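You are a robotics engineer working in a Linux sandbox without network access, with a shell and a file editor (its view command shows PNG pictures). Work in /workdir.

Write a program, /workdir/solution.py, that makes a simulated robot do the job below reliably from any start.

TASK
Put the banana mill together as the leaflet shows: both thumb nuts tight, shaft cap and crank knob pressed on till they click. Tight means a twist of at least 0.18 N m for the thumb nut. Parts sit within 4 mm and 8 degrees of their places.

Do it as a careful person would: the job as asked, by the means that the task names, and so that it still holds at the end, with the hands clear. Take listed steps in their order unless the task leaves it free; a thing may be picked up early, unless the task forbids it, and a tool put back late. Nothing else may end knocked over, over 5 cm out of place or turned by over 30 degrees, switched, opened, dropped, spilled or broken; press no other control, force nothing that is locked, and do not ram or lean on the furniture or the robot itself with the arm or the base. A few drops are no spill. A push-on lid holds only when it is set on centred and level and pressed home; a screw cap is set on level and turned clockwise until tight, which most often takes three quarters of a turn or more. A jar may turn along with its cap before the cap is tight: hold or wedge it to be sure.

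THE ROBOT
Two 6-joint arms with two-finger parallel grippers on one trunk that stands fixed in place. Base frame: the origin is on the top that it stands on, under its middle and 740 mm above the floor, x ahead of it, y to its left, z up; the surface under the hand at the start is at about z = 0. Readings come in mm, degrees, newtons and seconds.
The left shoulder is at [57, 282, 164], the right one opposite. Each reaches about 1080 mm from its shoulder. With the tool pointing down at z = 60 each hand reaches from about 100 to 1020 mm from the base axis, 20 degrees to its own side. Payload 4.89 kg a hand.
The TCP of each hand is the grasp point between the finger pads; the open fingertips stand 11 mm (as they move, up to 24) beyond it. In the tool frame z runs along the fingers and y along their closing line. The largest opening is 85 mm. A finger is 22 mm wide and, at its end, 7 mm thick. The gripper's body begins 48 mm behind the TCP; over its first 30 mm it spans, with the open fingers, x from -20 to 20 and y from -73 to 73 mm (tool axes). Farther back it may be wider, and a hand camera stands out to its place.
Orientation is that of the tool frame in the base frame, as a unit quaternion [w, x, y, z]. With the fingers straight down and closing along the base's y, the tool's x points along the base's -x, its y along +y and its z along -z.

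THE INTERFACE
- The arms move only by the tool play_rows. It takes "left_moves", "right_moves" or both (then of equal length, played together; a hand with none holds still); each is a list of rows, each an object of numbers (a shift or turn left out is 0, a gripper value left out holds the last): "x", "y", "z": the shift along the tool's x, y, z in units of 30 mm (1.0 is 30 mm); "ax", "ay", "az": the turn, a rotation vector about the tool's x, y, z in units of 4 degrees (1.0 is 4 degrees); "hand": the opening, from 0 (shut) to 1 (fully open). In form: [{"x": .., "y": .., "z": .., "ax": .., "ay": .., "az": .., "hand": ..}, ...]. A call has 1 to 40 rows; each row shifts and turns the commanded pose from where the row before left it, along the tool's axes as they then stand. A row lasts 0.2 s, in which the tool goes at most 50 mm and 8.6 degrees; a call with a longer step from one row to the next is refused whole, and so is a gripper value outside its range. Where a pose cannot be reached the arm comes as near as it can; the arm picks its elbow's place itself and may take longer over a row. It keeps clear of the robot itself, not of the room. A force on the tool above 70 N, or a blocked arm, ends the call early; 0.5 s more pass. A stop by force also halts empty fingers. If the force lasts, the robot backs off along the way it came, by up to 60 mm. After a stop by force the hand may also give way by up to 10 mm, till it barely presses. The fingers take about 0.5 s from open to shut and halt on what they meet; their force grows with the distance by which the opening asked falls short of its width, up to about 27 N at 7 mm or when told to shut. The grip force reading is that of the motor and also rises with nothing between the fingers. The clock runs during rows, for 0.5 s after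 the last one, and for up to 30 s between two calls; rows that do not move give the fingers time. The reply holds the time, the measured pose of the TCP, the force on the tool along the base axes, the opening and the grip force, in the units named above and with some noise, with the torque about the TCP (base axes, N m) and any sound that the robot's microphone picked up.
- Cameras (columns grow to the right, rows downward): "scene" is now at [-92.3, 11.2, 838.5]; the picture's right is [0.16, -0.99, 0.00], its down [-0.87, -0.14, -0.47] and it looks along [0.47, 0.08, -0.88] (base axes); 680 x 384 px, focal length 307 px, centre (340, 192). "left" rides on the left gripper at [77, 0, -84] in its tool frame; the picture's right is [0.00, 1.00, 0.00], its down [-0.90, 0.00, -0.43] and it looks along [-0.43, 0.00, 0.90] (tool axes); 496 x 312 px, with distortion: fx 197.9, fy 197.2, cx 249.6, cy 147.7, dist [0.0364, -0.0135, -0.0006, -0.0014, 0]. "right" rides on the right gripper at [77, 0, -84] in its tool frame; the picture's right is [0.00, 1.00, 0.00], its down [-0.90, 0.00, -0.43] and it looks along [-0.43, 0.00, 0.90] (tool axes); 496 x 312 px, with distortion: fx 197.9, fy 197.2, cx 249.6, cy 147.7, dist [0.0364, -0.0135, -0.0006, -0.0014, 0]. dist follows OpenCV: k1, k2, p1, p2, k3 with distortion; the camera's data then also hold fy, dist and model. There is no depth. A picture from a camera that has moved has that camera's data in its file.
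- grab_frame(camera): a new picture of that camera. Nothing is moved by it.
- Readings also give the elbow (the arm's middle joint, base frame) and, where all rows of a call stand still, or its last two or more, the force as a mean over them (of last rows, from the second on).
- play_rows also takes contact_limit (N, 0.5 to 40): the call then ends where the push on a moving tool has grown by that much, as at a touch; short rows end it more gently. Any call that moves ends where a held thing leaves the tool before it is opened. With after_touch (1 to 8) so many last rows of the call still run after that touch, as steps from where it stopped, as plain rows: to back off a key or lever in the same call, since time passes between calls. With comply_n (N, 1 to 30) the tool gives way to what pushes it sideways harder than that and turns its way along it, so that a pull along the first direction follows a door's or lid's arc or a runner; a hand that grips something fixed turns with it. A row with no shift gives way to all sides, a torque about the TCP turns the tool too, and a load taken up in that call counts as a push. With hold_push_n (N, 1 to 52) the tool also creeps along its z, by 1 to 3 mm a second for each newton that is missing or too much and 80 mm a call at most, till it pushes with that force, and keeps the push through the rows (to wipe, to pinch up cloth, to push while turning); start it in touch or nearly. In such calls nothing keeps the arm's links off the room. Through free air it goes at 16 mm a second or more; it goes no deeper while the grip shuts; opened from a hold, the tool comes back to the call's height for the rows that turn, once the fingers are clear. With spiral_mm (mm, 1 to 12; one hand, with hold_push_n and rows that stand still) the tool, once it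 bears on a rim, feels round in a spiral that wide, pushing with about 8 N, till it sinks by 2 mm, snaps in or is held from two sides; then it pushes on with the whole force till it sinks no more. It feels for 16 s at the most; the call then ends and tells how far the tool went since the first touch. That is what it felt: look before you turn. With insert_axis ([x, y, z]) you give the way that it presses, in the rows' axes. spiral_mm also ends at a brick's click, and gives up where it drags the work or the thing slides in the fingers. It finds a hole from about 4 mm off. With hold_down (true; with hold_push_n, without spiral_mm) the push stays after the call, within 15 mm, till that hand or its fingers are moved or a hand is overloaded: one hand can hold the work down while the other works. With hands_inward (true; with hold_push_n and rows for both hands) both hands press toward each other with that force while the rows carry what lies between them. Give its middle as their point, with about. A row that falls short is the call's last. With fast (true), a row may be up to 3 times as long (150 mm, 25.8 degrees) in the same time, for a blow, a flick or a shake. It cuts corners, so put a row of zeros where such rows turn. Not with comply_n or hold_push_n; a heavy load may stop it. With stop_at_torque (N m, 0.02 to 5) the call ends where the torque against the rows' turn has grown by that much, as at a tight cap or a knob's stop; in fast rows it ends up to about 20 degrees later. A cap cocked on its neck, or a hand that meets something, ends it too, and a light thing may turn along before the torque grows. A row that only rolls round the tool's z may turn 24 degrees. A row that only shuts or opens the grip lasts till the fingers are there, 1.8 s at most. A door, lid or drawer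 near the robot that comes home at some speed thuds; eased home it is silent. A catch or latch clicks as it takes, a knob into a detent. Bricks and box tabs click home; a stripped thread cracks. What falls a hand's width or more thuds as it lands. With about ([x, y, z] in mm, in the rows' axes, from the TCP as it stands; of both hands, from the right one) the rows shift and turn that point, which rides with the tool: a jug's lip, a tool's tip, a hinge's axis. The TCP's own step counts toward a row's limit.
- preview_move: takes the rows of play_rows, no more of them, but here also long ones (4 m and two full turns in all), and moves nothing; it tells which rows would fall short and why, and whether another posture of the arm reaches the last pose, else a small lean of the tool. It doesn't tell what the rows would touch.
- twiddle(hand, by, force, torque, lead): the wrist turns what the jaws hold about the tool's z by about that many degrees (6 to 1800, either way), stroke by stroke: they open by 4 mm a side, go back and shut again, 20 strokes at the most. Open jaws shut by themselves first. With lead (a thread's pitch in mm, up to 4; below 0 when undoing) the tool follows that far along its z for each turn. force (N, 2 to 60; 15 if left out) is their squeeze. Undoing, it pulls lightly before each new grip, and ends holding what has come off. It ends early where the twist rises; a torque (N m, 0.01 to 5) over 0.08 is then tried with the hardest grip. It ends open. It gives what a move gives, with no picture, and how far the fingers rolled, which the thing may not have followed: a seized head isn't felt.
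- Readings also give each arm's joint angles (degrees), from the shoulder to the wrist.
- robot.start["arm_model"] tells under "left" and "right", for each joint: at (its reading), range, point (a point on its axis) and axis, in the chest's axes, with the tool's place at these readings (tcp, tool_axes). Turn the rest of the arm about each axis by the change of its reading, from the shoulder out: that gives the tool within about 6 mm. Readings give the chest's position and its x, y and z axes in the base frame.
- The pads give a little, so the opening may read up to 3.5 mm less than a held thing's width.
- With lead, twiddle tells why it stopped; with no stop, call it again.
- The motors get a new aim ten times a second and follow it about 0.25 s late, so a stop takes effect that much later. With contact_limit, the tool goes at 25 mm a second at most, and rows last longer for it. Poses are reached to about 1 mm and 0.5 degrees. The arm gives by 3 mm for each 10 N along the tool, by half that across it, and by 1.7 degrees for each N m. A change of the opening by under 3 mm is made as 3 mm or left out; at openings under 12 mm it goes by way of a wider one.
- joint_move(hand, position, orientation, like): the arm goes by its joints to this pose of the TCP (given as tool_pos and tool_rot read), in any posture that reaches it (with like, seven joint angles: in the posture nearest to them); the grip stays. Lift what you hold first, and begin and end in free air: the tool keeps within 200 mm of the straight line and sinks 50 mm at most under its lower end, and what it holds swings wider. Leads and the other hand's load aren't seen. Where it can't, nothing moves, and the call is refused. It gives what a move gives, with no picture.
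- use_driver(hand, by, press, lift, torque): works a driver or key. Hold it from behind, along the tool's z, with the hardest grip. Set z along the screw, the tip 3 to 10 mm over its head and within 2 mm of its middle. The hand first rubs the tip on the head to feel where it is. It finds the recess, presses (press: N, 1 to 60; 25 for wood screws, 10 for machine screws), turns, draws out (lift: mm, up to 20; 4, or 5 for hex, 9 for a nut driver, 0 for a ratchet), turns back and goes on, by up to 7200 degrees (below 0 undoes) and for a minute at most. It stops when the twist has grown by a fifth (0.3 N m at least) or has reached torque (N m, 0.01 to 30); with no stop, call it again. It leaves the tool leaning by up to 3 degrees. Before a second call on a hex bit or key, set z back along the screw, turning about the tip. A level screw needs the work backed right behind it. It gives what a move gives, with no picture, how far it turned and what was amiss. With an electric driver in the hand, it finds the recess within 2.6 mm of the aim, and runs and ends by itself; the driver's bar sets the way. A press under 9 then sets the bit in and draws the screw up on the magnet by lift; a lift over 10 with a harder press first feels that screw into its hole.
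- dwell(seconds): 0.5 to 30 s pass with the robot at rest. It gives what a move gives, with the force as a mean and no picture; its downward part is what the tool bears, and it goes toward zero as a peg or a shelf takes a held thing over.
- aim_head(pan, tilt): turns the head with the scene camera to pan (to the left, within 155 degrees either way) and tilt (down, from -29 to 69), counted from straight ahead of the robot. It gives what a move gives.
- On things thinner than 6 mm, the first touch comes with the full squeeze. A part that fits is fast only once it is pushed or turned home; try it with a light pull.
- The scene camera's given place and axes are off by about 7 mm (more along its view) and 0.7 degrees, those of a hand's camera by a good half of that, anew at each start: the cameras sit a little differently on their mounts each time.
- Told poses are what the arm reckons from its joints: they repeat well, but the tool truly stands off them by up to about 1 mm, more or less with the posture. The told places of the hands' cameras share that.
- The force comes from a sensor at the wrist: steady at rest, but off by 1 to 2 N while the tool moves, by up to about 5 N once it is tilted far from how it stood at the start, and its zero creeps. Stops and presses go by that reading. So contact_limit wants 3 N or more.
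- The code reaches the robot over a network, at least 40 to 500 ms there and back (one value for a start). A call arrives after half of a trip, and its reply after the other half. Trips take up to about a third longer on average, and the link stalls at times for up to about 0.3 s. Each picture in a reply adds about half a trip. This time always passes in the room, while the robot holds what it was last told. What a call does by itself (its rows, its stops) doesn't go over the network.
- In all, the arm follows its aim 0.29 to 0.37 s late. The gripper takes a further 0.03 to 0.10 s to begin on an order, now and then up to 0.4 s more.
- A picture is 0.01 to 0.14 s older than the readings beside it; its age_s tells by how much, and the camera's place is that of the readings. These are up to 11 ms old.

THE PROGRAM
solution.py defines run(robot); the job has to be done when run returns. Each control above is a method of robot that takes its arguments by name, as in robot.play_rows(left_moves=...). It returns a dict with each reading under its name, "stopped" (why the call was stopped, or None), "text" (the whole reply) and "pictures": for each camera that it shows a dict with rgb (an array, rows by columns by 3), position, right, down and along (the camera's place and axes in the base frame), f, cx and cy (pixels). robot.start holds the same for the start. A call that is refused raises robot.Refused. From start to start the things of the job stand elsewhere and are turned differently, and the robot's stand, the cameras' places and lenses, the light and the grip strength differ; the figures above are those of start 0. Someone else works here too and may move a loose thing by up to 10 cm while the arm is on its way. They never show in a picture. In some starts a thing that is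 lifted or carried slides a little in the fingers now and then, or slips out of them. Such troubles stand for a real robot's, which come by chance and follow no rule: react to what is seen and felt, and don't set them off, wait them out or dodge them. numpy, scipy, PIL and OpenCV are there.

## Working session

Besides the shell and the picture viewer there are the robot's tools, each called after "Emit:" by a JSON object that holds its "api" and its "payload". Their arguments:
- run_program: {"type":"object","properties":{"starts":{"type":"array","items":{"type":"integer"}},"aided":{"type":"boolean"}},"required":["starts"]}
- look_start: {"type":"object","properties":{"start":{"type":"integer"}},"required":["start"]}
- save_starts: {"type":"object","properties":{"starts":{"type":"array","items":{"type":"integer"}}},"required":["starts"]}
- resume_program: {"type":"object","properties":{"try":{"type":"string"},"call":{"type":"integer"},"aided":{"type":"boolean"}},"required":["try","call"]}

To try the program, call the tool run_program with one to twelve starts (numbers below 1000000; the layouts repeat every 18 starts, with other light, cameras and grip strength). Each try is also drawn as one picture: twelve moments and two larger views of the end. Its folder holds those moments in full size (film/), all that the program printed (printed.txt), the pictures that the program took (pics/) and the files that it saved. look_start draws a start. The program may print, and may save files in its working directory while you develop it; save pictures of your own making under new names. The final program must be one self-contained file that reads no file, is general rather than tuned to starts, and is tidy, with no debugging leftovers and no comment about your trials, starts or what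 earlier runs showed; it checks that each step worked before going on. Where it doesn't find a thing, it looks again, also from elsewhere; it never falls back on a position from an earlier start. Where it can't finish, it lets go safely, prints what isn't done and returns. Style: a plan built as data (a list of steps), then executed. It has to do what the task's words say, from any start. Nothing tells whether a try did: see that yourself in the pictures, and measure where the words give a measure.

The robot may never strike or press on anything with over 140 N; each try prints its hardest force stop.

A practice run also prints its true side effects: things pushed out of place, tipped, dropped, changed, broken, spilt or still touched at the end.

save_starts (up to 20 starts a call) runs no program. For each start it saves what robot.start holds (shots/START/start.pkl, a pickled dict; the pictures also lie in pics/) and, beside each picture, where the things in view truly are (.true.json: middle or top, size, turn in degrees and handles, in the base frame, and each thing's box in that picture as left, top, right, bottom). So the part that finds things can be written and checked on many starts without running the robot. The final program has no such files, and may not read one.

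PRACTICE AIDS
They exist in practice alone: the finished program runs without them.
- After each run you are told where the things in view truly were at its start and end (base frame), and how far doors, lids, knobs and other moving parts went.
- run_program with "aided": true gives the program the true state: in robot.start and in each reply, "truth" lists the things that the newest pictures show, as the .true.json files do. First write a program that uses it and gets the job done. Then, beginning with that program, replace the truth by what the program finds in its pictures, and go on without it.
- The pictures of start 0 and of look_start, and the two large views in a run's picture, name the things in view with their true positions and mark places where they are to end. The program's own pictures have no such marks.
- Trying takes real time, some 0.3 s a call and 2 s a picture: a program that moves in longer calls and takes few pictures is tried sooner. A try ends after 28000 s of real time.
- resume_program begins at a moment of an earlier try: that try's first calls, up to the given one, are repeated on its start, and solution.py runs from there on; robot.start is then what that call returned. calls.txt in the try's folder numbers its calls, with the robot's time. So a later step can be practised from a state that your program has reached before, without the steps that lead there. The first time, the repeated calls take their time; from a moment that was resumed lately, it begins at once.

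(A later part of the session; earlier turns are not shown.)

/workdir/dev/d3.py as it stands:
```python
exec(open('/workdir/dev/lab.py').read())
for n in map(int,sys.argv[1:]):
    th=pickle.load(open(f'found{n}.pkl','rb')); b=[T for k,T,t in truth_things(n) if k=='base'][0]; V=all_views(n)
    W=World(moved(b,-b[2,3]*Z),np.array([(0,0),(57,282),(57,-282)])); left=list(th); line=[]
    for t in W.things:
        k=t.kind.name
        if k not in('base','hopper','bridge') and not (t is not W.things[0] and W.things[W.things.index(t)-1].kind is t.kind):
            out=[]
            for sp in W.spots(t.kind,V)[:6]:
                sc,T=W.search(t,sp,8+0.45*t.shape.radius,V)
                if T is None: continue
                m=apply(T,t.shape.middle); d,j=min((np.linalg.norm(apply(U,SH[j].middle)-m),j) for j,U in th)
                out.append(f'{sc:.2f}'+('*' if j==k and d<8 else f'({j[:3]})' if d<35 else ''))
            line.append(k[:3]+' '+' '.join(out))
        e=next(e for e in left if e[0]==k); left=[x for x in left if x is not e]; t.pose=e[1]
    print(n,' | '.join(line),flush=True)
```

Emit:
{"api": "run_program", "payload": {"starts": [19,20,21,24,25,26,27,29,31,32,33,34], "aided": true}}

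```text
start 19: the program ran to its end; ended at 1451 s after 440 calls; force stops 0; side effects: none; picture: runs/018_start19/film.png
truly, at the start (base frame, mm): yellow catch cup middle [161.0, 90.0, 20.0], turned 167.0 degrees; mill hopper middle [417.0, 340.0, 48.0], turned 68.0 degrees; sieve plate middle [250.0, 279.0, 28.0], turned 21.0 degrees; masher paddle middle [418.0, -132.0, 53.0], turned -33.0 degrees; spacer sleeve middle [415.0, -217.0, 38.0], turned -122.0 degrees; spacer sleeve middle [527.0, -339.0, 38.0], turned 172.0 degrees; bridge bar middle [260.0, 20.0, 30.0], turned -90.0 degrees; mill crank middle [289.0, -211.0, 28.0], turned 30.0 degrees; thumb nut middle [340.0, -330.0, 24.0], turned 128.0 degrees; thumb nut middle [472.0, -396.0, 13.0], turned 2.0 degrees; shaft cap middle [327.0, -119.0, 24.0], turned -179.0 degrees; crank knob middle [217.0, -206.0, 27.0], turned 14.0 degrees; mill leaflet middle [647.0, 20.0, 133.0], turned -90.0 degrees; mill base middle [375.0, 20.0, 93.0], turned -90.0 degrees; green prep board middle [375.0, 20.0, 15.0], turned -90.0 degrees
truly, at the end (base frame, mm): yellow catch cup middle [374.0, 19.0, 52.0], turned -169.0 degrees; mill hopper middle [374.0, 18.0, 109.0], turned -90.0 degrees; sieve plate middle [374.0, 18.0, 115.0], turned 8.0 degrees; masher paddle middle [380.0, 22.0, 143.0], turned 30.0 degrees; spacer sleeve middle [374.0, 87.0, 126.0], turned -76.0 degrees; spacer sleeve middle [373.0, -49.0, 126.0], turned -114.0 degrees; bridge bar middle [375.0, 19.0, 152.0], turned -90.0 degrees; mill crank middle [375.0, 1.0, 168.0], turned -90.0 degrees; thumb nut middle [375.0, 87.0, 163.0], turned 162.0 degrees; thumb nut middle [374.0, -49.0, 163.0], turned 134.0 degrees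; shaft cap middle [374.0, 19.0, 179.0], turned -149.0 degrees; crank knob middle [375.0, -21.0, 182.0], turned -173.0 degrees
cup into the ring: done
hopper over the posts: done
sieve into the hopper: done
paddle onto the pin: done
left sleeve: done
right sleeve: done
bridge over the posts: done
left thumb nut: done
right thumb nut: done
crank onto the shaft: done
shaft cap: done
crank knob: done

start 20: the program ran to its end; ended at 1436 s after 497 calls; force stops 0; side effects: none; picture: runs/018_start20/film.png
truly, at the start (base frame, mm): yellow catch cup middle [162.0, 257.0, 20.0], turned -120.0 degrees; mill hopper middle [448.0, 426.0, 48.0], turned -95.0 degrees; sieve plate middle [311.0, 300.0, 28.0], turned 119.0 degrees; masher paddle middle [489.0, -4.0, 53.0], turned 96.0 degrees; spacer sleeve middle [526.0, -259.0, 38.0], turned -2.0 degrees; spacer sleeve middle [417.0, -242.0, 38.0], turned -118.0 degrees; bridge bar middle [260.0, 120.0, 30.0], turned -90.0 degrees; mill crank middle [175.0, 181.0, 10.0], turned -118.0 degrees; thumb nut middle [334.0, -158.0, 24.0], turned 138.0 degrees; thumb nut middle [510.0, -196.0, 24.0], turned -101.0 degrees; shaft cap middle [490.0, -94.0, 24.0], turned 165.0 degrees; crank knob middle [166.0, -111.0, 11.0], turned -65.0 degrees; mill leaflet middle [647.0, 120.0, 133.0], turned -90.0 degrees; mill base middle [375.0, 120.0, 93.0], turned -90.0 degrees; green prep board middle [375.0, 120.0, 15.0], turned -90.0 degrees
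truly, at the end (base frame, mm): yellow catch cup middle [373.0, 119.0, 52.0], turned -84.0 degrees; mill hopper middle [372.0, 119.0, 109.0], turned 91.0 degrees; sieve plate middle [372.0, 119.0, 115.0], turned 75.0 degrees; masher paddle middle [366.0, 122.0, 143.0], turned 151.0 degrees; spacer sleeve middle [372.0, 188.0, 126.0], turned 54.0 degrees; spacer sleeve middle [374.0, 52.0, 126.0], turned -57.0 degrees; bridge bar middle [372.0, 119.0, 152.0], turned -90.0 degrees; mill crank middle [261.0, 400.0, 26.0], turned -24.0 degrees; thumb nut middle [372.0, 188.0, 163.0], turned 132.0 degrees; thumb nut middle [373.0, 52.0, 163.0], turned -86.0 degrees; shaft cap middle [490.0, -94.0, 24.0], turned 165.0 degrees; crank knob middle [166.0, -111.0, 11.0], turned -65.0 degrees
cup into the ring: done
hopper over the posts: done
sieve into the hopper: the sieve is not where it was
sieve into the hopper: done
paddle onto the pin: done
left sleeve: the right hand has no free way
left sleeve: done
right sleeve: the right hand did not arrive (stopped in row 5 (right hand): the arm was blocked; the commanded pose is now the measured one)
right sleeve: done
bridge over the posts: done
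left thumb nut: done
right thumb nut: done
crank onto the shaft: the fingers met something on their way to the crank
crank onto the shaft: the fingers met something on their way to the crank
crank onto the shaft: the fingers met something on their way to the crank
crank onto the shaft: the fingers met something on their way to the crank
crank onto the shaft: the fingers met something on their way to the crank
crank onto the shaft: the fingers met something on their way to the crank
crank onto the shaft: the fingers met something on their way to the crank
crank onto the shaft: the fingers met something on their way to the crank
crank onto the shaft: the fingers met something on their way to the crank
crank onto the shaft: the fingers met something on their way to the crank
Giving up: too many attempts. Not done: crank onto the shaft, shaft cap, crank knob.

start 21: the program ran to its end; ended at 1795 s after 508 calls; force stops 0; side effects: none; picture: runs/018_start21/film.png
truly, at the start (base frame, mm): mill hopper middle [461.0, 497.0, 48.0], turned 60.0 degrees; sieve plate middle [260.0, 452.0, 28.0], turned 29.0 degrees; masher paddle middle [436.0, 15.0, 53.0], turned 81.0 degrees; spacer sleeve middle [447.0, -193.0, 38.0], turned -97.0 degrees; spacer sleeve middle [533.0, -114.0, 38.0], turned -121.0 degrees; bridge bar middle [260.0, 170.0, 30.0], turned -90.0 degrees; mill crank middle [192.0, 192.0, 21.0], turned -139.0 degrees; thumb nut middle [374.0, -191.0, 24.0], turned -66.0 degrees; thumb nut middle [501.0, -72.0, 24.0], turned 81.0 degrees; shaft cap middle [457.0, 216.0, 24.0], turned -105.0 degrees; crank knob middle [280.0, -201.0, 27.0], turned 131.0 degrees; mill leaflet middle [647.0, 170.0, 133.0], turned -90.0 degrees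; mill base middle [375.0, 170.0, 93.0], turned -90.0 degrees; green prep board middle [375.0, 170.0, 15.0], turned -90.0 degrees
truly, at the end (base frame, mm): yellow catch cup middle [374.0, 170.0, 52.0], turned 132.0 degrees; mill hopper middle [374.0, 169.0, 109.0], turned -90.0 degrees; sieve plate middle [373.0, 169.0, 115.0], turned -33.0 degrees; masher paddle middle [368.0, 172.0, 143.0], turned 148.0 degrees; spacer sleeve middle [374.0, 103.0, 126.0], turned -55.0 degrees; spacer sleeve middle [375.0, 238.0, 126.0], turned -130.0 degrees; bridge bar middle [374.0, 169.0, 152.0], turned -90.0 degrees; mill crank middle [370.0, 150.0, 168.0], turned -100.0 degrees; thumb nut middle [374.0, 102.0, 163.0], turned -48.0 degrees; thumb nut middle [374.0, 238.0, 163.0], turned 95.0 degrees; shaft cap middle [374.0, 168.0, 179.0], turned 177.0 degrees; crank knob middle [551.0, 33.0, 17.0], turned 15.0 degrees
cup into the ring: done
hopper over the posts: done
sieve into the hopper: done
paddle onto the pin: done
left sleeve: done
right sleeve: done
bridge over the posts: done
left thumb nut: done
right thumb nut: done
crank onto the shaft: done
shaft cap: done
crank knob: the knob does not sit on its seat
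crank knob: the knob is not where it was
crank knob: the knob does not sit on its seat
crank knob: the knob is not where it was
crank knob: there is no way to take hold of the knob
crank knob: there is no way to take hold of the knob
crank knob: there is no way to take hold of the knob
crank knob: there is no way to take hold of the knob
crank knob: there is no way to take hold of the knob
crank knob: there is no way to take hold of the knob
Giving up: too many attempts. Not done: crank knob.

start 24: the program ran to its end; ended at 1357 s after 464 calls; force stops 0; side effects: none; picture: runs/018_start24/film.png
truly, at the start (base frame, mm): yellow catch cup middle [221.0, 253.0, 36.0], turned 148.0 degrees; mill hopper middle [435.0, 350.0, 48.0], turned -90.0 degrees; sieve plate middle [308.0, 446.0, 28.0], turned -175.0 degrees; masher paddle middle [478.0, 124.0, 53.0], turned -167.0 degrees; spacer sleeve middle [355.0, -253.0, 38.0], turned -136.0 degrees; spacer sleeve middle [510.0, -159.0, 38.0], turned -64.0 degrees; bridge bar middle [260.0, 120.0, 30.0], turned -90.0 degrees; mill crank middle [187.0, 160.0, 12.0], turned -84.0 degrees; thumb nut middle [337.0, -133.0, 24.0], turned 46.0 degrees; thumb nut middle [462.0, -266.0, 24.0], turned 43.0 degrees; shaft cap middle [337.0, 256.0, 24.0], turned -37.0 degrees; crank knob middle [231.0, -179.0, 27.0], turned -168.0 degrees; mill leaflet middle [647.0, 120.0, 133.0], turned -90.0 degrees
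truly, at the end (base frame, mm): yellow catch cup middle [375.0, 120.0, 52.0], turned 46.0 degrees; mill hopper middle [374.0, 121.0, 109.0], turned 90.0 degrees; sieve plate middle [374.0, 120.0, 115.0], turned 110.0 degrees; masher paddle middle [369.0, 123.0, 143.0], turned 150.0 degrees; spacer sleeve middle [374.0, 51.0, 126.0], turned -78.0 degrees; spacer sleeve middle [374.0, 188.0, 126.0], turned -80.0 degrees; bridge bar middle [374.0, 120.0, 152.0], turned -90.0 degrees; mill crank middle [375.0, 102.0, 168.0], turned -90.0 degrees; thumb nut middle [374.0, 188.0, 163.0], turned 61.0 degrees; thumb nut middle [374.0, 52.0, 163.0], turned 67.0 degrees; shaft cap middle [374.0, 120.0, 179.0], turned -36.0 degrees; crank knob middle [375.0, 80.0, 182.0], turned -81.0 degrees
cup into the ring: done
hopper over the posts: done
sieve into the hopper: the left hand did not arrive (stopped in row 5 (left hand): the arm was blocked (hand on something outside); the commanded pose is now the measured one)
sieve into the hopper: done
paddle onto the pin: done
left sleeve: done
right sleeve: done
bridge over the posts: the bridge slipped out of the fingers
bridge over the posts: done
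left thumb nut: the nut slipped out of the fingers
left thumb nut: done
right thumb nut: done
crank onto the shaft: the crank has moved
crank onto the shaft: the crank is not where it was
crank onto the shaft: done
shaft cap: done
crank knob: done

start 25: the program ran to its end; ended at 1269 s after 419 calls; force stops 0; side effects: none; picture: runs/018_start25/film.png
truly, at the start (base frame, mm): yellow catch cup middle [115.0, -8.0, 20.0], turned -18.0 degrees; mill hopper middle [388.0, 331.0, 48.0], turned 158.0 degrees; sieve plate middle [117.0, 205.0, 12.0], turned 113.0 degrees; masher paddle middle [442.0, -11.0, 53.0], turned 103.0 degrees; spacer sleeve middle [276.0, -305.0, 38.0], turned 9.0 degrees; spacer sleeve middle [384.0, -160.0, 38.0], turned 103.0 degrees; bridge bar middle [210.0, 70.0, 30.0], turned -90.0 degrees; mill crank middle [254.0, -189.0, 28.0], turned 167.0 degrees; thumb nut middle [447.0, -194.0, 24.0], turned -127.0 degrees; thumb nut middle [347.0, -346.0, 14.0], turned -3.0 degrees; shaft cap middle [462.0, 140.0, 24.0], turned 27.0 degrees; crank knob middle [248.0, -247.0, 27.0], turned -147.0 degrees; mill leaflet middle [597.0, 70.0, 133.0], turned -90.0 degrees; mill base middle [325.0, 70.0, 93.0], turned -90.0 degrees; green prep board middle [325.0, 70.0, 15.0], turned -90.0 degrees
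truly, at the end (base frame, mm): yellow catch cup middle [324.0, 69.0, 52.0], turned 152.0 degrees; mill hopper middle [324.0, 69.0, 109.0], turned 89.0 degrees; sieve plate middle [325.0, 69.0, 115.0], turned 108.0 degrees; masher paddle middle [319.0, 73.0, 143.0], turned 149.0 degrees; spacer sleeve middle [323.0, 1.0, 126.0], turned 99.0 degrees; spacer sleeve middle [324.0, 137.0, 126.0], turned 148.0 degrees; bridge bar middle [324.0, 70.0, 152.0], turned -90.0 degrees; mill crank middle [324.0, 51.0, 168.0], turned -92.0 degrees; thumb nut middle [325.0, 138.0, 163.0], turned -116.0 degrees; thumb nut middle [324.0, 2.0, 163.0], turned 135.0 degrees; shaft cap middle [325.0, 69.0, 179.0], turned -18.0 degrees; crank knob middle [323.0, 29.0, 182.0], turned -82.0 degrees
cup into the ring: done
hopper over the posts: the hopper is not where it was
hopper over the posts: done
sieve into the hopper: done
paddle onto the pin: done
left sleeve: done
right sleeve: done
bridge over the posts: done
left thumb nut: done
right thumb nut: done
crank onto the shaft: done
shaft cap: done
crank knob: done

start 26: the program ran to its end; ended at 374 s after 151 calls; force stops 0; side effects: none; picture: runs/018_start26/film.png
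truly, at the start (base frame, mm): yellow catch cup middle [184.0, 36.0, 28.0], turned 20.0 degrees; mill hopper middle [466.0, 329.0, 48.0], turned 34.0 degrees; sieve plate middle [203.0, 225.0, 26.0], turned 32.0 degrees; masher paddle middle [394.0, -155.0, 53.0], turned -170.0 degrees; spacer sleeve middle [415.0, -333.0, 38.0], turned -168.0 degrees; spacer sleeve middle [497.0, -278.0, 38.0], turned 176.0 degrees; bridge bar middle [260.0, 20.0, 30.0], turned -90.0 degrees; mill crank middle [238.0, -290.0, 28.0], turned -180.0 degrees; thumb nut middle [505.0, -230.0, 24.0], turned 5.0 degrees; thumb nut middle [519.0, -354.0, 24.0], turned 90.0 degrees; shaft cap middle [331.0, -177.0, 24.0], turned 6.0 degrees; crank knob middle [298.0, 62.0, 27.0], turned 93.0 degrees; mill leaflet middle [647.0, 20.0, 133.0], turned -90.0 degrees; mill base middle [375.0, 20.0, 93.0], turned -90.0 degrees; green prep board middle [375.0, 20.0, 15.0], turned -90.0 degrees
truly, at the end (base frame, mm): yellow catch cup middle [376.0, 20.0, 52.0], turned 119.0 degrees; mill hopper middle [375.0, 19.0, 109.0], turned -90.0 degrees; sieve plate middle [375.0, 20.0, 115.0], turned 44.0 degrees; masher paddle middle [369.0, 23.0, 143.0], turned 150.0 degrees; spacer sleeve middle [415.0, -333.0, 38.0], turned -168.0 degrees; spacer sleeve middle [497.0, -278.0, 38.0], turned 176.0 degrees; bridge bar middle [260.0, 20.0, 30.0], turned -90.0 degrees; mill crank middle [238.0, -290.0, 28.0], turned -180.0 degrees; thumb nut middle [505.0, -230.0, 24.0], turned 5.0 degrees; thumb nut middle [519.0, -354.0, 24.0], turned 90.0 degrees; shaft cap middle [331.0, -177.0, 24.0], turned 6.0 degrees; crank knob middle [302.0, 63.0, 27.0], turned 17.0 degrees
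cup into the ring: done
hopper over the posts: done
sieve into the hopper: done
paddle onto the pin: done
left sleeve: the right hand did not arrive (stopped in row 8 (right hand): the arm was blocked (hand on something outside); the commanded pose is now the measured one)
left sleeve: the right hand did not arrive (stopped in row 2 (right hand): the arm was blocked; the commanded pose is now the measured one)
left sleeve: the right hand did not arrive (stopped in row 3 (right hand): the arm was blocked (hand on something outside); the commanded pose is now the measured one)
left sleeve: the right hand did not arrive (stopped in row 3 (right hand): the arm was blocked; the commanded pose is now the measured one)
left sleeve: the right hand did not arrive (stopped in row 2 (right hand): the arm was blocked; the commanded pose is now the measured one)
left sleeve: the right hand did not arrive (stopped in row 2 (right hand): the arm was blocked; the commanded pose is now the measured one)
left sleeve: the right hand did not arrive (stopped in row 2 (right hand): the arm was blocked; the commanded pose is now the measured one)
left sleeve: the right hand did not arrive (stopped in row 2 (right hand): the arm was blocked; the commanded pose is now the measured one)
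left sleeve: the right hand did not arrive (stopped in row 2 (right hand): the arm was blocked (hand on something outside); the commanded pose is now the measured one)
left sleeve: the right hand did not arrive (stopped in row 2 (right hand): the arm was blocked; the commanded pose is now the measured one)
Giving up: too many attempts. Not done: left sleeve, right sleeve, bridge over the posts, left thumb nut, right thumb nut, crank onto the shaft, shaft cap, crank knob.

start 27: the program ran to its end; ended at 1739 s after 574 calls; force stops 0; side effects: none; picture: runs/018_start27/film.png
truly, at the start (base frame, mm): yellow catch cup middle [178.0, 268.0, 20.0], turned 95.0 degrees; mill hopper middle [462.0, 409.0, 48.0], turned 107.0 degrees; sieve plate middle [301.0, 543.0, 28.0], turned 126.0 degrees; masher paddle middle [492.0, 165.0, 53.0], turned 108.0 degrees; spacer sleeve middle [497.0, -89.0, 38.0], turned 59.0 degrees; spacer sleeve middle [456.0, -101.0, 38.0], turned -54.0 degrees; bridge bar middle [260.0, 170.0, 30.0], turned -90.0 degrees; mill crank middle [162.0, 127.0, 12.0], turned 59.0 degrees; thumb nut middle [466.0, -198.0, 24.0], turned 116.0 degrees; thumb nut middle [328.0, -152.0, 24.0], turned -112.0 degrees; shaft cap middle [336.0, 48.0, 24.0], turned -62.0 degrees; crank knob middle [266.0, -76.0, 27.0], turned -46.0 degrees; mill leaflet middle [647.0, 170.0, 133.0], turned -90.0 degrees; mill base middle [375.0, 170.0, 93.0], turned -90.0 degrees; green prep board middle [375.0, 170.0, 15.0], turned -90.0 degrees
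truly, at the end (base frame, mm): yellow catch cup middle [375.0, 170.0, 52.0], turned -125.0 degrees; mill hopper middle [374.0, 169.0, 109.0], turned -90.0 degrees; sieve plate middle [375.0, 170.0, 115.0], turned 36.0 degrees; masher paddle middle [381.0, 171.0, 143.0], turned -2.0 degrees; spacer sleeve middle [374.0, 238.0, 126.0], turned 30.0 degrees; spacer sleeve middle [374.0, 103.0, 126.0], turned -10.0 degrees; bridge bar middle [374.0, 170.0, 152.0], turned -90.0 degrees; mill crank middle [365.0, 156.0, 168.0], turned -124.0 degrees; thumb nut middle [374.0, 102.0, 163.0], turned 128.0 degrees; thumb nut middle [374.0, 238.0, 163.0], turned -86.0 degrees; shaft cap middle [375.0, 171.0, 179.0], turned -107.0 degrees; crank knob middle [363.0, 130.0, 187.0], turned 148.0 degrees
cup into the ring: done
hopper over the posts: done
sieve into the hopper: done
paddle onto the pin: done
left sleeve: done
right sleeve: done
bridge over the posts: done
left thumb nut: done
right thumb nut: done
crank onto the shaft: done
shaft cap: done
crank knob: the knob does not sit on its seat
crank knob: the knob is not where it was
crank knob: the right hand did not arrive (stopped in row 30 (right hand): the arm was blocked (hand on something outside); the commanded pose is now the measured one)
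crank knob: the knob does not sit on its seat
crank knob: the fingers did not close on the knob as they should
crank knob: the knob is not where it was
crank knob: the knob does not sit on its seat
crank knob: the knob is not where it was
crank knob: the knob does not sit on its seat
crank knob: the knob is not where it was
Giving up: too many attempts. Not done: crank knob.

start 29: the program ran to its end; ended at 1409 s after 493 calls; force stops 0; side effects: none; picture: runs/018_start29/film.png
truly, at the start (base frame, mm): yellow catch cup middle [166.0, 234.0, 20.0], turned 12.0 degrees; mill hopper middle [424.0, 381.0, 48.0], turned 77.0 degrees; sieve plate middle [293.0, 472.0, 28.0], turned 27.0 degrees; masher paddle middle [489.0, 127.0, 53.0], turned 119.0 degrees; spacer sleeve middle [453.0, -161.0, 38.0], turned -105.0 degrees; spacer sleeve middle [432.0, -265.0, 38.0], turned -54.0 degrees; bridge bar middle [260.0, 120.0, 30.0], turned -90.0 degrees; mill crank middle [273.0, -73.0, 28.0], turned 88.0 degrees; thumb nut middle [359.0, -167.0, 24.0], turned -80.0 degrees; thumb nut middle [510.0, -202.0, 24.0], turned -28.0 degrees; shaft cap middle [481.0, 247.0, 24.0], turned 136.0 degrees; crank knob middle [144.0, -182.0, 11.0], turned 144.0 degrees; mill leaflet middle [647.0, 120.0, 133.0], turned -90.0 degrees; mill base middle [375.0, 120.0, 93.0], turned -90.0 degrees; green prep board middle [375.0, 120.0, 15.0], turned -90.0 degrees
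truly, at the end (base frame, mm): yellow catch cup middle [374.0, 119.0, 52.0], turned 27.0 degrees; mill hopper middle [374.0, 119.0, 109.0], turned -89.0 degrees; sieve plate middle [374.0, 119.0, 115.0], turned -63.0 degrees; masher paddle middle [380.0, 122.0, 143.0], turned 31.0 degrees; spacer sleeve middle [373.0, 188.0, 126.0], turned -126.0 degrees; spacer sleeve middle [374.0, 51.0, 126.0], turned 9.0 degrees; bridge bar middle [373.0, 119.0, 152.0], turned -89.0 degrees; mill crank middle [375.0, 100.0, 168.0], turned -89.0 degrees; thumb nut middle [373.0, 188.0, 163.0], turned -68.0 degrees; thumb nut middle [374.0, 52.0, 163.0], turned -13.0 degrees; shaft cap middle [374.0, 119.0, 179.0], turned 137.0 degrees; crank knob middle [375.0, 78.0, 182.0], turned -129.0 degrees
cup into the ring: the left hand did not arrive (stopped in row 5 (left hand): the arm was blocked; the commanded pose is now the measured one)
cup into the ring: the left hand did not arrive (stopped in row 2 (left hand): the arm was blocked; the commanded pose is now the measured one)
cup into the ring: done
hopper over the posts: the left hand did not arrive (stopped in row 9 (left hand): the arm was blocked; the commanded pose is now the measured one)
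hopper over the posts: the left hand did not arrive (stopped in row 2 (left hand): the arm was blocked (hand on something outside); the commanded pose is now the measured one)
hopper over the posts: the left hand did not arrive (stopped in row 2 (left hand): the arm was blocked (hand on something outside); the commanded pose is now the measured one)
hopper over the posts: the left hand did not arrive (stopped in row 2 (left hand): the arm was blocked (hand on something outside); the commanded pose is now the measured one)
hopper over the posts: the left hand did not arrive (stopped in row 2 (left hand): the arm was blocked (hand on something outside); the commanded pose is now the measured one)
hopper over the posts: the left hand did not arrive (stopped in row 2 (left hand): the arm was blocked (hand on something outside); the commanded pose is now the measured one)
hopper over the posts: done
sieve into the hopper: done
paddle onto the pin: done
left sleeve: done
right sleeve: the right hand did not arrive (stopped in row 5 (right hand): the arm was blocked (forearm on something outside); the commanded pose is now the measured one)
right sleeve: done
bridge over the posts: done
left thumb nut: done
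right thumb nut: done
crank onto the shaft: done
shaft cap: done
crank knob: the knob slipped out of the fingers
crank knob: the knob slipped out of the fingers
crank knob: done

start 31: the program ran to its end; ended at 960 s after 303 calls; force stops 0; side effects: none; picture: runs/018_start31/film.png
truly, at the start (base frame, mm): yellow catch cup middle [212.0, 313.0, 36.0], turned -173.0 degrees; mill hopper middle [433.0, 421.0, 48.0], turned 88.0 degrees; sieve plate middle [309.0, 331.0, 28.0], turned 4.0 degrees; masher paddle middle [479.0, -1.0, 53.0], turned 177.0 degrees; spacer sleeve middle [526.0, -225.0, 38.0], turned 48.0 degrees; spacer sleeve middle [343.0, -234.0, 38.0], turned 39.0 degrees; bridge bar middle [260.0, 120.0, 30.0], turned -90.0 degrees; mill crank middle [166.0, -14.0, 12.0], turned -11.0 degrees; thumb nut middle [527.0, -152.0, 24.0], turned 60.0 degrees; thumb nut middle [332.0, -312.0, 8.0], turned -165.0 degrees; shaft cap middle [510.0, 66.0, 24.0], turned 92.0 degrees; crank knob middle [189.0, 49.0, 11.0], turned 40.0 degrees; mill leaflet middle [647.0, 120.0, 133.0], turned -90.0 degrees; mill base middle [375.0, 120.0, 93.0], turned -90.0 degrees; green prep board middle [375.0, 120.0, 15.0], turned -90.0 degrees
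truly, at the end (base frame, mm): yellow catch cup middle [374.0, 121.0, 52.0], turned -155.0 degrees; mill hopper middle [375.0, 121.0, 109.0], turned -89.0 degrees; sieve plate middle [374.0, 121.0, 115.0], turned -40.0 degrees; masher paddle middle [368.0, 125.0, 143.0], turned 151.0 degrees; spacer sleeve middle [374.0, 189.0, 126.0], turned 93.0 degrees; spacer sleeve middle [375.0, 53.0, 127.0], turned 93.0 degrees; bridge bar middle [375.0, 121.0, 152.0], turned -89.0 degrees; mill crank middle [166.0, -14.0, 12.0], turned -11.0 degrees; thumb nut middle [373.0, 189.0, 163.0], turned 79.0 degrees; thumb nut middle [332.0, -312.0, 8.0], turned -165.0 degrees; shaft cap middle [510.0, 66.0, 24.0], turned 92.0 degrees; crank knob middle [189.0, 49.0, 11.0], turned 40.0 degrees
cup into the ring: done
hopper over the posts: done
sieve into the hopper: done
paddle onto the pin: done
left sleeve: done
right sleeve: done
bridge over the posts: done
left thumb nut: done
right thumb nut: there is no way to take hold of the nut
right thumb nut: there is no way to take hold of the nut
right thumb nut: there is no way to take hold of the nut
right thumb nut: there is no way to take hold of the nut
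right thumb nut: there is no way to take hold of the nut
right thumb nut: there is no way to take hold of the nut
right thumb nut: there is no way to take hold of the nut
right thumb nut: there is no way to take hold of the nut
right thumb nut: there is no way to take hold of the nut
right thumb nut: there is no way to take hold of the nut
Giving up: too many attempts. Not done: right thumb nut, crank onto the shaft, shaft cap, crank knob.

start 32: the program ran to its end; ended at 167 s after 80 calls; force stops 1, the hardest at 70 N; side effects: none; picture: runs/018_start32/film.png
truly, at the start (base frame, mm): yellow catch cup middle [273.0, 335.0, 36.0], turned -173.0 degrees; mill hopper middle [401.0, 307.0, 48.0], turned -84.0 degrees; sieve plate middle [113.0, 76.0, 12.0], turned -84.0 degrees; masher paddle middle [405.0, -146.0, 53.0], turned -90.0 degrees; spacer sleeve middle [266.0, -405.0, 8.0], turned 172.0 degrees; spacer sleeve middle [385.0, -322.0, 38.0], turned -4.0 degrees; bridge bar middle [210.0, 20.0, 30.0], turned -90.0 degrees; mill crank middle [172.0, -171.0, 28.0], turned 155.0 degrees; thumb nut middle [275.0, -266.0, 24.0], turned 98.0 degrees; thumb nut middle [287.0, -334.0, 24.0], turned -26.0 degrees; shaft cap middle [463.0, -12.0, 24.0], turned 60.0 degrees; crank knob middle [259.0, -176.0, 27.0], turned -144.0 degrees; mill leaflet middle [597.0, 20.0, 133.0], turned -90.0 degrees
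truly, at the end (base frame, mm): yellow catch cup middle [325.0, 20.0, 52.0], turned 174.0 degrees; mill hopper middle [401.0, 307.0, 48.0], turned -84.0 degrees; sieve plate middle [113.0, 76.0, 12.0], turned -84.0 degrees; masher paddle middle [405.0, -146.0, 53.0], turned -90.0 degrees; spacer sleeve middle [266.0, -405.0, 8.0], turned 172.0 degrees; spacer sleeve middle [385.0, -322.0, 38.0], turned -4.0 degrees; bridge bar middle [210.0, 20.0, 30.0], turned -90.0 degrees; mill crank middle [172.0, -171.0, 28.0], turned 155.0 degrees; thumb nut middle [275.0, -266.0, 24.0], turned 98.0 degrees; thumb nut middle [287.0, -334.0, 24.0], turned -26.0 degrees; shaft cap middle [463.0, -12.0, 24.0], turned 60.0 degrees; crank knob middle [259.0, -176.0, 27.0], turned -144.0 degrees; mill leaflet middle [597.0, 20.0, 133.0], turned -90.0 degrees; mill base middle [325.0, 20.0, 93.0], turned -90.0 degrees; green prep board middle [325.0, 20.0, 15.0], turned -90.0 degrees
cup into the ring: the left hand did not arrive (stopped in row 14 (left hand): the arm was blocked (hand on something outside); the commanded pose is now the measured one)
cup into the ring: the left hand did not arrive (stopped in row 3 (left hand): the force on the tool passed its limit at 70 N (the readings are from after the stop); the commanded pose is now the measured one)
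cup into the ring: the left hand did not arrive (stopped in row 2 (left hand): the arm was blocked (hand on something outside); the commanded pose is now the measured one)
cup into the ring: the left hand did not arrive (stopped in row 3 (left hand): the arm was blocked (hand on something outside); the commanded pose is now the measured one)
cup into the ring: the left hand did not arrive (stopped in row 2 (left hand): the arm was blocked (hand on something outside); the commanded pose is now the measured one)
cup into the ring: the left hand did not arrive (stopped in row 2 (left hand): the arm was blocked (hand on something outside); the commanded pose is now the measured one)
cup into the ring: the left hand did not arrive (stopped in row 2 (left hand): the arm was blocked (hand on something outside); the commanded pose is now the measured one)
cup into the ring: the left hand did not arrive (stopped in row 2 (left hand): the arm was blocked (hand on something outside); the commanded pose is now the measured one)
cup into the ring: the left hand did not arrive (stopped in row 2 (left hand): the arm was blocked (hand on something outside); the commanded pose is now the measured one)
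cup into the ring: the left hand did not arrive (stopped in row 2 (left hand): the arm was blocked (hand on something outside); the commanded pose is now the measured one)
Giving up: too many attempts. Not done: cup into the ring, hopper over the posts, sieve into the hopper, paddle onto the pin, left sleeve, right sleeve, bridge over the posts, left thumb nut, right thumb nut, crank onto the shaft, shaft cap, crank knob.
The hands could not be parked: the left hand did not arrive (stopped in row 2 (left hand): the arm was blocked; the commanded pose is now the measured one).

start 33: the program ran to its end; ended at 1229 s after 444 calls; force stops 0; side effects: none; picture: runs/018_start33/film.png
truly, at the start (base frame, mm): yellow catch cup middle [251.0, 358.0, 36.0], turned 140.0 degrees; mill hopper middle [433.0, 406.0, 48.0], turned -173.0 degrees; sieve plate middle [182.0, 236.0, 21.0], turned -10.0 degrees; masher paddle middle [403.0, -94.0, 53.0], turned 41.0 degrees; spacer sleeve middle [387.0, -277.0, 38.0], turned -167.0 degrees; spacer sleeve middle [494.0, -111.0, 38.0], turned -85.0 degrees; bridge bar middle [260.0, 120.0, 30.0], turned -90.0 degrees; mill crank middle [213.0, -80.0, 28.0], turned -88.0 degrees; thumb nut middle [461.0, -261.0, 24.0], turned -21.0 degrees; thumb nut middle [518.0, -254.0, 24.0], turned 105.0 degrees; shaft cap middle [507.0, 223.0, 24.0], turned 149.0 degrees; crank knob middle [314.0, -185.0, 27.0], turned -150.0 degrees; mill leaflet middle [647.0, 120.0, 133.0], turned -90.0 degrees; mill base middle [375.0, 120.0, 93.0], turned -90.0 degrees; green prep board middle [375.0, 120.0, 15.0], turned -90.0 degrees
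truly, at the end (base frame, mm): yellow catch cup middle [376.0, 119.0, 52.0], turned 83.0 degrees; mill hopper middle [374.0, 119.0, 109.0], turned 90.0 degrees; sieve plate middle [375.0, 119.0, 115.0], turned -10.0 degrees; masher paddle middle [381.0, 122.0, 143.0], turned 30.0 degrees; bridge bar middle [375.0, 119.0, 152.0], turned -90.0 degrees; mill crank middle [376.0, 101.0, 168.0], turned -89.0 degrees; thumb nut middle [375.0, 188.0, 163.0], turned 4.0 degrees; thumb nut middle [375.0, 52.0, 163.0], turned 132.0 degrees; shaft cap middle [375.0, 119.0, 179.0], turned 147.0 degrees; crank knob middle [376.0, 79.0, 182.0], turned -158.0 degrees
cup into the ring: the fingers did not close on the cup as they should
cup into the ring: the cup is not where it was
cup into the ring: done
hopper over the posts: done
sieve into the hopper: done
paddle onto the pin: done
left sleeve: done
right sleeve: done
bridge over the posts: done
left thumb nut: done
right thumb nut: done
crank onto the shaft: done
shaft cap: done
crank knob: done

start 34: the program ran to its end; ended at 1285 s after 422 calls; force stops 0; side effects: none; picture: runs/018_start34/film.png
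truly, at the start (base frame, mm): yellow catch cup middle [313.0, 213.0, 36.0], turned 162.0 degrees; mill hopper middle [470.0, 331.0, 48.0], turned 93.0 degrees; sieve plate middle [174.0, 118.0, 20.0], turned 92.0 degrees; masher paddle middle [455.0, -146.0, 53.0], turned -90.0 degrees; spacer sleeve middle [332.0, -248.0, 38.0], turned -4.0 degrees; spacer sleeve middle [452.0, -344.0, 38.0], turned -167.0 degrees; bridge bar middle [260.0, 20.0, 30.0], turned -90.0 degrees; mill crank middle [260.0, -195.0, 28.0], turned 164.0 degrees; thumb nut middle [377.0, -200.0, 24.0], turned -100.0 degrees; thumb nut middle [437.0, -303.0, 24.0], turned 146.0 degrees; shaft cap middle [385.0, -123.0, 24.0], turned -63.0 degrees; crank knob middle [219.0, -126.0, 27.0], turned -41.0 degrees; mill leaflet middle [647.0, 20.0, 133.0], turned -90.0 degrees; mill base middle [375.0, 20.0, 93.0], turned -90.0 degrees; green prep board middle [375.0, 20.0, 15.0], turned -90.0 degrees
truly, at the end (base frame, mm): yellow catch cup middle [374.0, 19.0, 52.0], turned 141.0 degrees; mill hopper middle [375.0, 19.0, 109.0], turned -90.0 degrees; sieve plate middle [375.0, 19.0, 115.0], turned 119.0 degrees; masher paddle middle [375.0, 13.0, 143.0], turned -90.0 degrees; spacer sleeve middle [374.0, -49.0, 126.0], turned 47.0 degrees; spacer sleeve middle [374.0, 87.0, 126.0], turned -97.0 degrees; bridge bar middle [374.0, 19.0, 152.0], turned -90.0 degrees; mill crank middle [376.0, 2.0, 168.0], turned -88.0 degrees; thumb nut middle [374.0, -48.0, 163.0], turned -102.0 degrees; thumb nut middle [374.0, 88.0, 163.0], turned 173.0 degrees; shaft cap middle [375.0, 20.0, 179.0], turned -63.0 degrees; crank knob middle [376.0, -20.0, 182.0], turned -82.0 degrees
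cup into the ring: done
hopper over the posts: done
sieve into the hopper: done
paddle onto the pin: done
left sleeve: done
right sleeve: done
bridge over the posts: done
left thumb nut: done
right thumb nut: done
crank onto the shaft: done
shaft cap: done
crank knob: the right hand has no free way
crank knob: done
```

```bash
cd /workdir/runs; ls | tail -14; cat /tmp/d3a.txt /tmp/d3b.txt | cut -c1-330; pgrep -fa d3.py
```

```text
016_start5
017_start2
018_start19
018_start20
018_start21
018_start24
018_start25
018_start26
018_start27
018_start29
018_start31
018_start32
018_start33
018_start34
0 cup 0.73* 0.10(kno) 0.16(sie) 0.10(nut) 0.13(nut) | sie 0.13(nut) 0.16(nut) 0.65* 0.05(kno) | pad 0.71* | sle 0.51(cra) 0.77* 0.75* 0.49 0.49 0.21 | cra 0.75* 0.25 0.36 0.41 0.09 0.29(nut) | kno 0.78* 0.20(cap) | nut 0.80* 0.78* | cap 0.80*
1 cup 0.78* 0.20(sie) 0.09(nut) 0.10 0.08(nut) | sie 0.78* 0.14(nut) 0.09(nut) 0.02(kno) | pad 0.71* 0.17(cap) | sle 0.73* 0.35(cra) 0.47 0.71* 0.18(nut) 0.38(cra) | cra 0.62* 0.44 0.23 0.18 0.16(nut) 0.20 | kno 0.64* | nut 0.59* 0.74* 0.08 0.13 0.52(nut) 0.19 | cap 0.91*
2 cup 0.86* 0.30(sie) 0.09(nut) 0.09(nut) 0.11(kno) | sie 0.93* 0.11(nut) 0.08(nut) | pad 0.72* 0.13(cap) | sle 0.76* 0.45(cra) 0.44(cra) 0.51 0.74* 0.51 | cra 0.69* 0.19 0.47 0.41 0.30 0.30 | kno 0.71* 0.17(nut) 0.22(nut) 0.29(cup) 0.04(cra) 0.11 | nut 0.77* 0.87* | cap 0.80*
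3 cup 0.86* 0.13(nut) 0.22(sie) 0.11(nut) 0.10(kno) 0.09 | sie 0.11(nut) 0.78* 0.14(nut) 0.07(kno) 0.15(cup) | pad 0.76* 0.14(cap) | sle 0.41(cra) 0.83* 0.84* 0.58 0.50 0.16 | cra 0.68* 0.37 0.25 0.46 0.14 0.22 | kno 0.67* 0.16(cup) 0.27(nut) 0.20(nut) 0.19(kno) 0.13(cup) | nut 0.80* 0.76* 0.34(sle) 0.21(cup) 0.25(cap) | cap 0.8
4 cup 0.88* 0.32(sie) 0.11(kno) 0.08(nut) 0.11(nut) | sie 0.82* 0.13(nut) 0.13(nut) 0.04(kno) 0.22(cup) 0.02 | pad 0.73* 0.14(cap) | sle 0.45(cra) 0.79* 0.81* 0.45 0.51 0.16 | cra 0.64* 0.46 0.25 0.45 0.18 0.37 | kno 0.71* 0.08 0.20(cup) 0.10 0.19(nut) 0.12 | nut 0.62* 0.62* 0.42(cup) 0.02 0.11 0.23(cap) | cap 0.83*
5 cup 0.80* 0.19(sie) 0.10(kno) 0.10(nut) 0.07(nut) | sie 0.73* 0.12(nut) 0.09(nut) 0.11(kno) | pad 0.67* 0.12(cap) | sle 0.83* 0.81* 0.51 0.25(kno) 0.60 0.30(cra) | cra 0.56 0.15 0.20 0.53* 0.17(kno) 0.23(hop) | kno 0.63* 0.19(cap) | nut 0.81* 0.54* 0.50* 0.12(cup) | cap 0.80*
6 cup 0.88* 0.16(sie) 0.09(nut) 0.13(kno) 0.09(nut) 0.03 | sie 0.75* 0.13(nut) 0.08(nut) 0.07(kno) | pad 0.73* 0.15(cap) | sle 0.42(cra) 0.83* 0.80* 0.46 0.43 0.20(nut) | cra 0.69* 0.42 0.21 0.15(nut) 0.46 0.47 | kno 0.71* 0.18(nut) 0.15(nut) 0.10 0.18(nut) 0.08 | nut 0.71* 0.87* | cap 0.88*
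7 cup 0.81* 0.30 0.09(nut) 0.12(kno) 0.14(nut) | sie 0.72* 0.08(nut) 0.08(nut) 0.07(kno) | pad 0.69* 0.14(cap) | sle 0.76* 0.43 0.74* 0.31(cra) 0.19 0.56 | cra 0.36 0.20 0.52* 0.18 0.28 0.29 | kno 0.61* 0.20(nut) 0.23(nut) 0.12 0.10 0.10 | nut 0.71* 0.73* 0.11 0.10 0.02 | cap 0.80* 0.06 0.08 0.03
8 cup 0.78* 0.16(sie) 0.08(kno) 0.05(nut) 0.04(nut) 0.02 | sie 0.65* 0.02(nut) 0.09(nut) 0.05(kno) 0.01 | pad 0.70* | sle 0.76* 0.48 0.61* 0.34(cra) 0.46 0.56 | cra 0.49* 0.48 0.17 0.20 0.21(nut) 0.45 | kno 0.83* 0.16(nut) 0.14(nut) 0.04(nut) 0.07 | nut 0.67* 0.55* 0.28(nut) 0.12 0.16 0.21 | cap 0.84* 0.10
9 cup 0.78* 0.17(sie) 0.06(nut) 0.05(kno) 0.07(nut) | sie 0.72* 0.09(nut) 0.06(nut) 0.04(kno) | pad 0.73* 0.15(cap) | sle 0.48(cra) 0.80* 0.80* 0.45 0.51 0.20 | cra 0.78* 0.41 0.38 0.43 0.29 | kno 0.68* 0.15(nut) 0.18(nut) | nut 0.71* 0.81* 0.04 | cap 0.89*
10 cup 0.96* 0.25(sie) 0.08(nut) 0.10(kno) 0.13(nut) | sie 0.77* 0.08(nut) 0.10(nut) 0.05(kno) | pad 0.63* 0.13(cap) | sle 0.81* 0.81* 0.36(cra) 0.55 0.23 0.50 | cra 0.60* 0.17 0.54 0.45 0.18 0.45 | kno 0.59* 0.15(nut) 0.11(nut) 0.25(nut) 0.21(cap) | nut 0.65* 0.59* 0.01 | cap 0.84*
11 cup 0.85* 0.09(nut) 0.09(nut) 0.21(sie) 0.13(kno) | sie 0.09(nut) 0.06(nut) 0.66* | pad 0.76* 0.14(cap) | sle 0.74* 0.65* 0.49 0.35(cra) 0.47 0.20 | cra 0.64* 0.41 0.27 0.50 0.07 0.33(sle) | kno 0.77* 0.18(nut) 0.20(nut) 0.12 0.06 0.09 | nut 0.84* 0.77* 0.08 0.18 | cap 0.80*
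12 cup 0.94* 0.24(sie) 0.13(nut) 0.10(nut) 0.14(kno) 0.14 | sie 0.85* 0.16(nut) 0.12(nut) 0.07(kno) 0.03 | pad 0.69* 0.11(cap) | sle 0.80* 0.40 0.46(cra) 0.77* 0.25 0.58 | cra 0.64* 0.38 0.04 0.24 0.49 0.48 | kno 0.60* 0.23(nut) 0.12 0.07 0.18(nut) 0.17 | nut 0.68* 0.65* 0.08 0.10 0.15 0.14(nut) | cap 0.83* 0.11 0.12 0.04 0.11 0
13 cup 0.81* 0.30(sie) 0.10(nut) 0.06(nut) 0.04(kno) | sie 0.94* 0.13(nut) 0.08(nut) 0.04(kno) | pad 0.72* 0.16(cap) | sle 0.53(cra) 0.76* 0.76* 0.37 0.49 0.32 | cra 0.76* 0.41 0.30 0.42 0.09 0.36 | kno 0.68* 0.09 0.16(cap) | nut 0.71* 0.66* 0.14(nut) | cap 0.74*
14 cup 0.89* 0.22(sie) 0.07(kno) 0.08(nut) 0.09(nut) 0.11 | sie 0.87* 0.10(nut) 0.06(nut) 0.04(kno) 0.02 | pad 0.78* 0.12(cap) | sle 0.80* 0.44 0.34(cra) 0.47 0.15(kno) 0.64* | cra 0.53* 0.47 0.16 0.19 0.26 0.14 | kno 0.68* 0.05 0.18(cap) | nut 0.70* 0.74* 0.20 0.11 0.09 0.14 | cap 0.82* 0.11 0.06 0.09 0.11 0.05
15 cup 0.77* 0.19(sie) 0.11(kno) 0.07(nut) 0.06(nut) | sie 0.66* 0.10(nut) 0.05(nut) 0.03(kno) | pad 0.74* 0.15(cap) | sle 0.81* 0.76* 0.42(cra) 0.49 0.34 0.35 | cra 0.70* 0.29 0.24(nut) 0.42 0.34 0.32 | kno 0.75* 0.22(cap) | nut 0.67* 0.70* | cap 0.79*
16 cup 0.95* 0.17(sie) 0.09(nut) 0.11(nut) 0.08(kno) | sie 0.74* 0.08(nut) 0.12(nut) 0.05(kno) 0.00 | pad 0.73* 0.22 | sle 0.82* 0.81* 0.27(cra) 0.51 0.29(cra) 0.47 | cra 0.57* 0.44 0.05 0.23 0.20(nut) 0.17(nut) | kno 0.71* 0.22(nut) 0.18(nut) 0.12 0.19 0.12 | nut 0.84* 0.73* 0.17 0.15 0.26 0.06 | cap 0.84* 0.09 0.12 0.06 0.08
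17 cup 0.91* 0.34(sie) 0.10(nut) 0.10(nut) 0.11(kno) | sie 0.67* 0.09(nut) 0.13(nut) 0.05(kno) | pad 0.69* 0.13(cap) | sle 0.45(cra) 0.83* 0.83* 0.53 0.53 0.19(kno) | cra 0.70* 0.51 0.43 0.25 0.17 0.44 | kno 0.67* 0.23(nut) 0.23(nut) 0.11 0.09 0.11 | nut 0.73* 0.77* | cap 0.86*
```

```bash
cd /workdir/runs; grep -n "blocked\|passed its limit" 018_*/trace.txt | grep '@' | sed 's/018_start//; s/trace.txt://; s/; the commanded.*//' | cut -c1-210
```

```text
20/301:      @207 t490 play right_m=19 p[509.3 53.1 227.5] F[0.9 -3.5 -0.2] w84.8 s:row 5 (right hand): the arm was blocked
24/163:      @117 t295 play left_mo=19 p[519.9 120.6 220.0] F[2.0 -0.6 1.5] w85.1 s:row 5 (left hand): the arm was blocked (hand on something outside)
26/206:      @141 t336 play right_m=17 p[533.7 -87.9 197.2] F[-0.6 -0.5 -0.1] w84.7 s:row 8 (right hand): the arm was blocked (hand on something outside)
26/210:      @142 t339 play right_m=10 p[533.1 -90.2 196.8] F[-0.2 -0.5 0.4] w84.7 s:row 2 (right hand): the arm was blocked
26/214:      @143 t344 play right_m=10 p[518.5 -98.7 196.9] F[0.0 -0.4 0.4] w84.7 s:row 3 (right hand): the arm was blocked (hand on something outside)
26/218:      @144 t348 play right_m=10 p[526.5 -121.7 189.2] F[0.3 -0.6 -0.8] w84.7 s:row 3 (right hand): the arm was blocked
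26/222:      @145 t351 play right_m=9 p[525.4 -125.7 188.2] F[0.0 0.0 0.4] w84.7 s:row 2 (right hand): the arm was blocked
26/226:      @146 t355 play right_m=9 p[524.8 -128.6 188.4] F[0.0 -0.2 0.5] w84.7 s:row 2 (right hand): the arm was blocked
26/230:      @147 t359 play right_m=9 p[524.2 -131.3 188.1] F[-0.2 -0.1 0.3] w84.7 s:row 2 (right hand): the arm was blocked
26/234:      @148 t363 play right_m=9 p[523.8 -133.7 187.7] F[-0.1 0.0 0.4] w84.7 s:row 2 (right hand): the arm was blocked
26/238:      @149 t367 play right_m=9 p[523.4 -137.0 186.7] F[-0.3 -0.2 0.5] w84.7 s:row 2 (right hand): the arm was blocked (hand on something outside)
26/242:      @150 t371 play right_m=8 p[523.1 -139.4 185.8] F[0.3 -0.2 0.3] w84.7 s:row 2 (right hand): the arm was blocked
27/612:      @426 t1382 play right_m=30 p[459.2 86.5 162.8] F[0.9 0.2 4.3] w22.4 s:row 30 (right hand): the arm was blocked (hand on something outside)
29/84:      @62 t153 play left_mo=18 p[520.1 122.9 164.8] F[-1.9 2.3 0.2] w85.0 s:row 5 (left hand): the arm was blocked
29/88:      @64 t156 play left_mo=29 p[506.3 122.4 168.7] F[-1.5 1.9 0.0] w85.0 s:row 2 (left hand): the arm was blocked
29/103:      @72 t177 play left_mo=9 p[510.4 385.1 127.9] F[-1.9 1.2 0.1] w85.0 s:row 9 (left hand): the arm was blocked
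29/107:      @73 t179 play left_mo=2 p[508.7 384.7 128.6] F[-1.7 1.5 0.1] w85.0 s:row 2 (left hand): the arm was blocked (hand on something outside)
29/111:      @74 t180 play left_mo=2 p[521.1 384.3 126.4] F[-2.3 1.6 0.4] w85.0 s:row 2 (left hand): the arm was blocked (hand on something outside)
29/115:      @75 t182 play left_mo=2 p[519.9 384.0 127.7] F[-2.3 1.2 0.2] w85.0 s:row 2 (left hand): the arm was blocked (hand on something outside)
29/119:      @76 t184 play left_mo=2 p[506.8 384.5 129.2] F[-2.0 1.9 0.0] w85.0 s:row 2 (left hand): the arm was blocked (hand on something outside)
29/123:      @77 t186 play left_mo=2 p[507.5 384.8 128.1] F[-1.6 1.8 0.1] w85.0 s:row 2 (left hand): the arm was blocked (hand on something outside)
29/306:      @200 t455 play right_m=19 p[506.4 50.7 229.1] F[0.2 0.2 0.0] w85.0 s:row 5 (right hand): the arm was blocked (forearm on something outside)
32/83:      @61 t153 play left_mo=16 p[465.0 16.9 179.3] F[0.0 -0.3 -1.2] w85.2 s:row 14 (left hand): the arm was blocked (hand on something outside)
32/87:      @63 t155 play left_mo=16 p[477.4 16.4 196.2] F[-0.8 0.3 -0.6] w85.2 s:row 3 (left hand): the force on the tool passed its limit at 70 N (the readings are from a
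32/91:      @65 t157 play left_mo=16 p[461.3 17.1 200.1] F[-0.1 0.1 -1.0] w85.2 s:row 2 (left hand): the arm was blocked (hand on something outside)
32/95:      @67 t158 play left_mo=16 p[472.1 16.9 218.0] F[-0.4 0.7 -0.7] w85.2 s:row 3 (left hand): the arm was blocked (hand on something outside)
32/99:      @69 t160 play left_mo=16 p[470.1 17.0 221.0] F[-0.8 0.3 -0.6] w85.2 s:row 2 (left hand): the arm was blocked (hand on something outside)
32/103:      @71 t161 play left_mo=16 p[468.7 16.8 222.6] F[-0.9 0.7 -1.4] w85.2 s:row 2 (left hand): the arm was blocked (hand on something outside)
32/107:      @73 t162 play left_mo=16 p[466.1 16.9 226.4] F[-0.3 -0.1 -0.3] w85.2 s:row 2 (left hand): the arm was blocked (hand on something outside)
32/111:      @75 t163 play left_mo=16 p[463.7 17.4 229.8] F[-0.6 0.0 -1.1] w85.2 s:row 2 (left hand): the arm was blocked (hand on something outside)
32/115:      @77 t165 play left_mo=16 p[461.7 17.1 233.1] F[-0.1 0.2 -1.2] w85.2 s:row 2 (left hand): the arm was blocked (hand on something outside)
32/119:      @79 t166 play left_mo=16 p[460.1 17.0 235.7] F[-0.8 0.2 -1.3] w85.2 s:row 2 (left hand): the arm was blocked (hand on something outside)
32/123:      @80 t167 play left_mo=16 p[460.2 21.7 237.3] F[-1.1 -0.3 -0.9] w85.2 s:row 2 (left hand): the arm was blocked
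```

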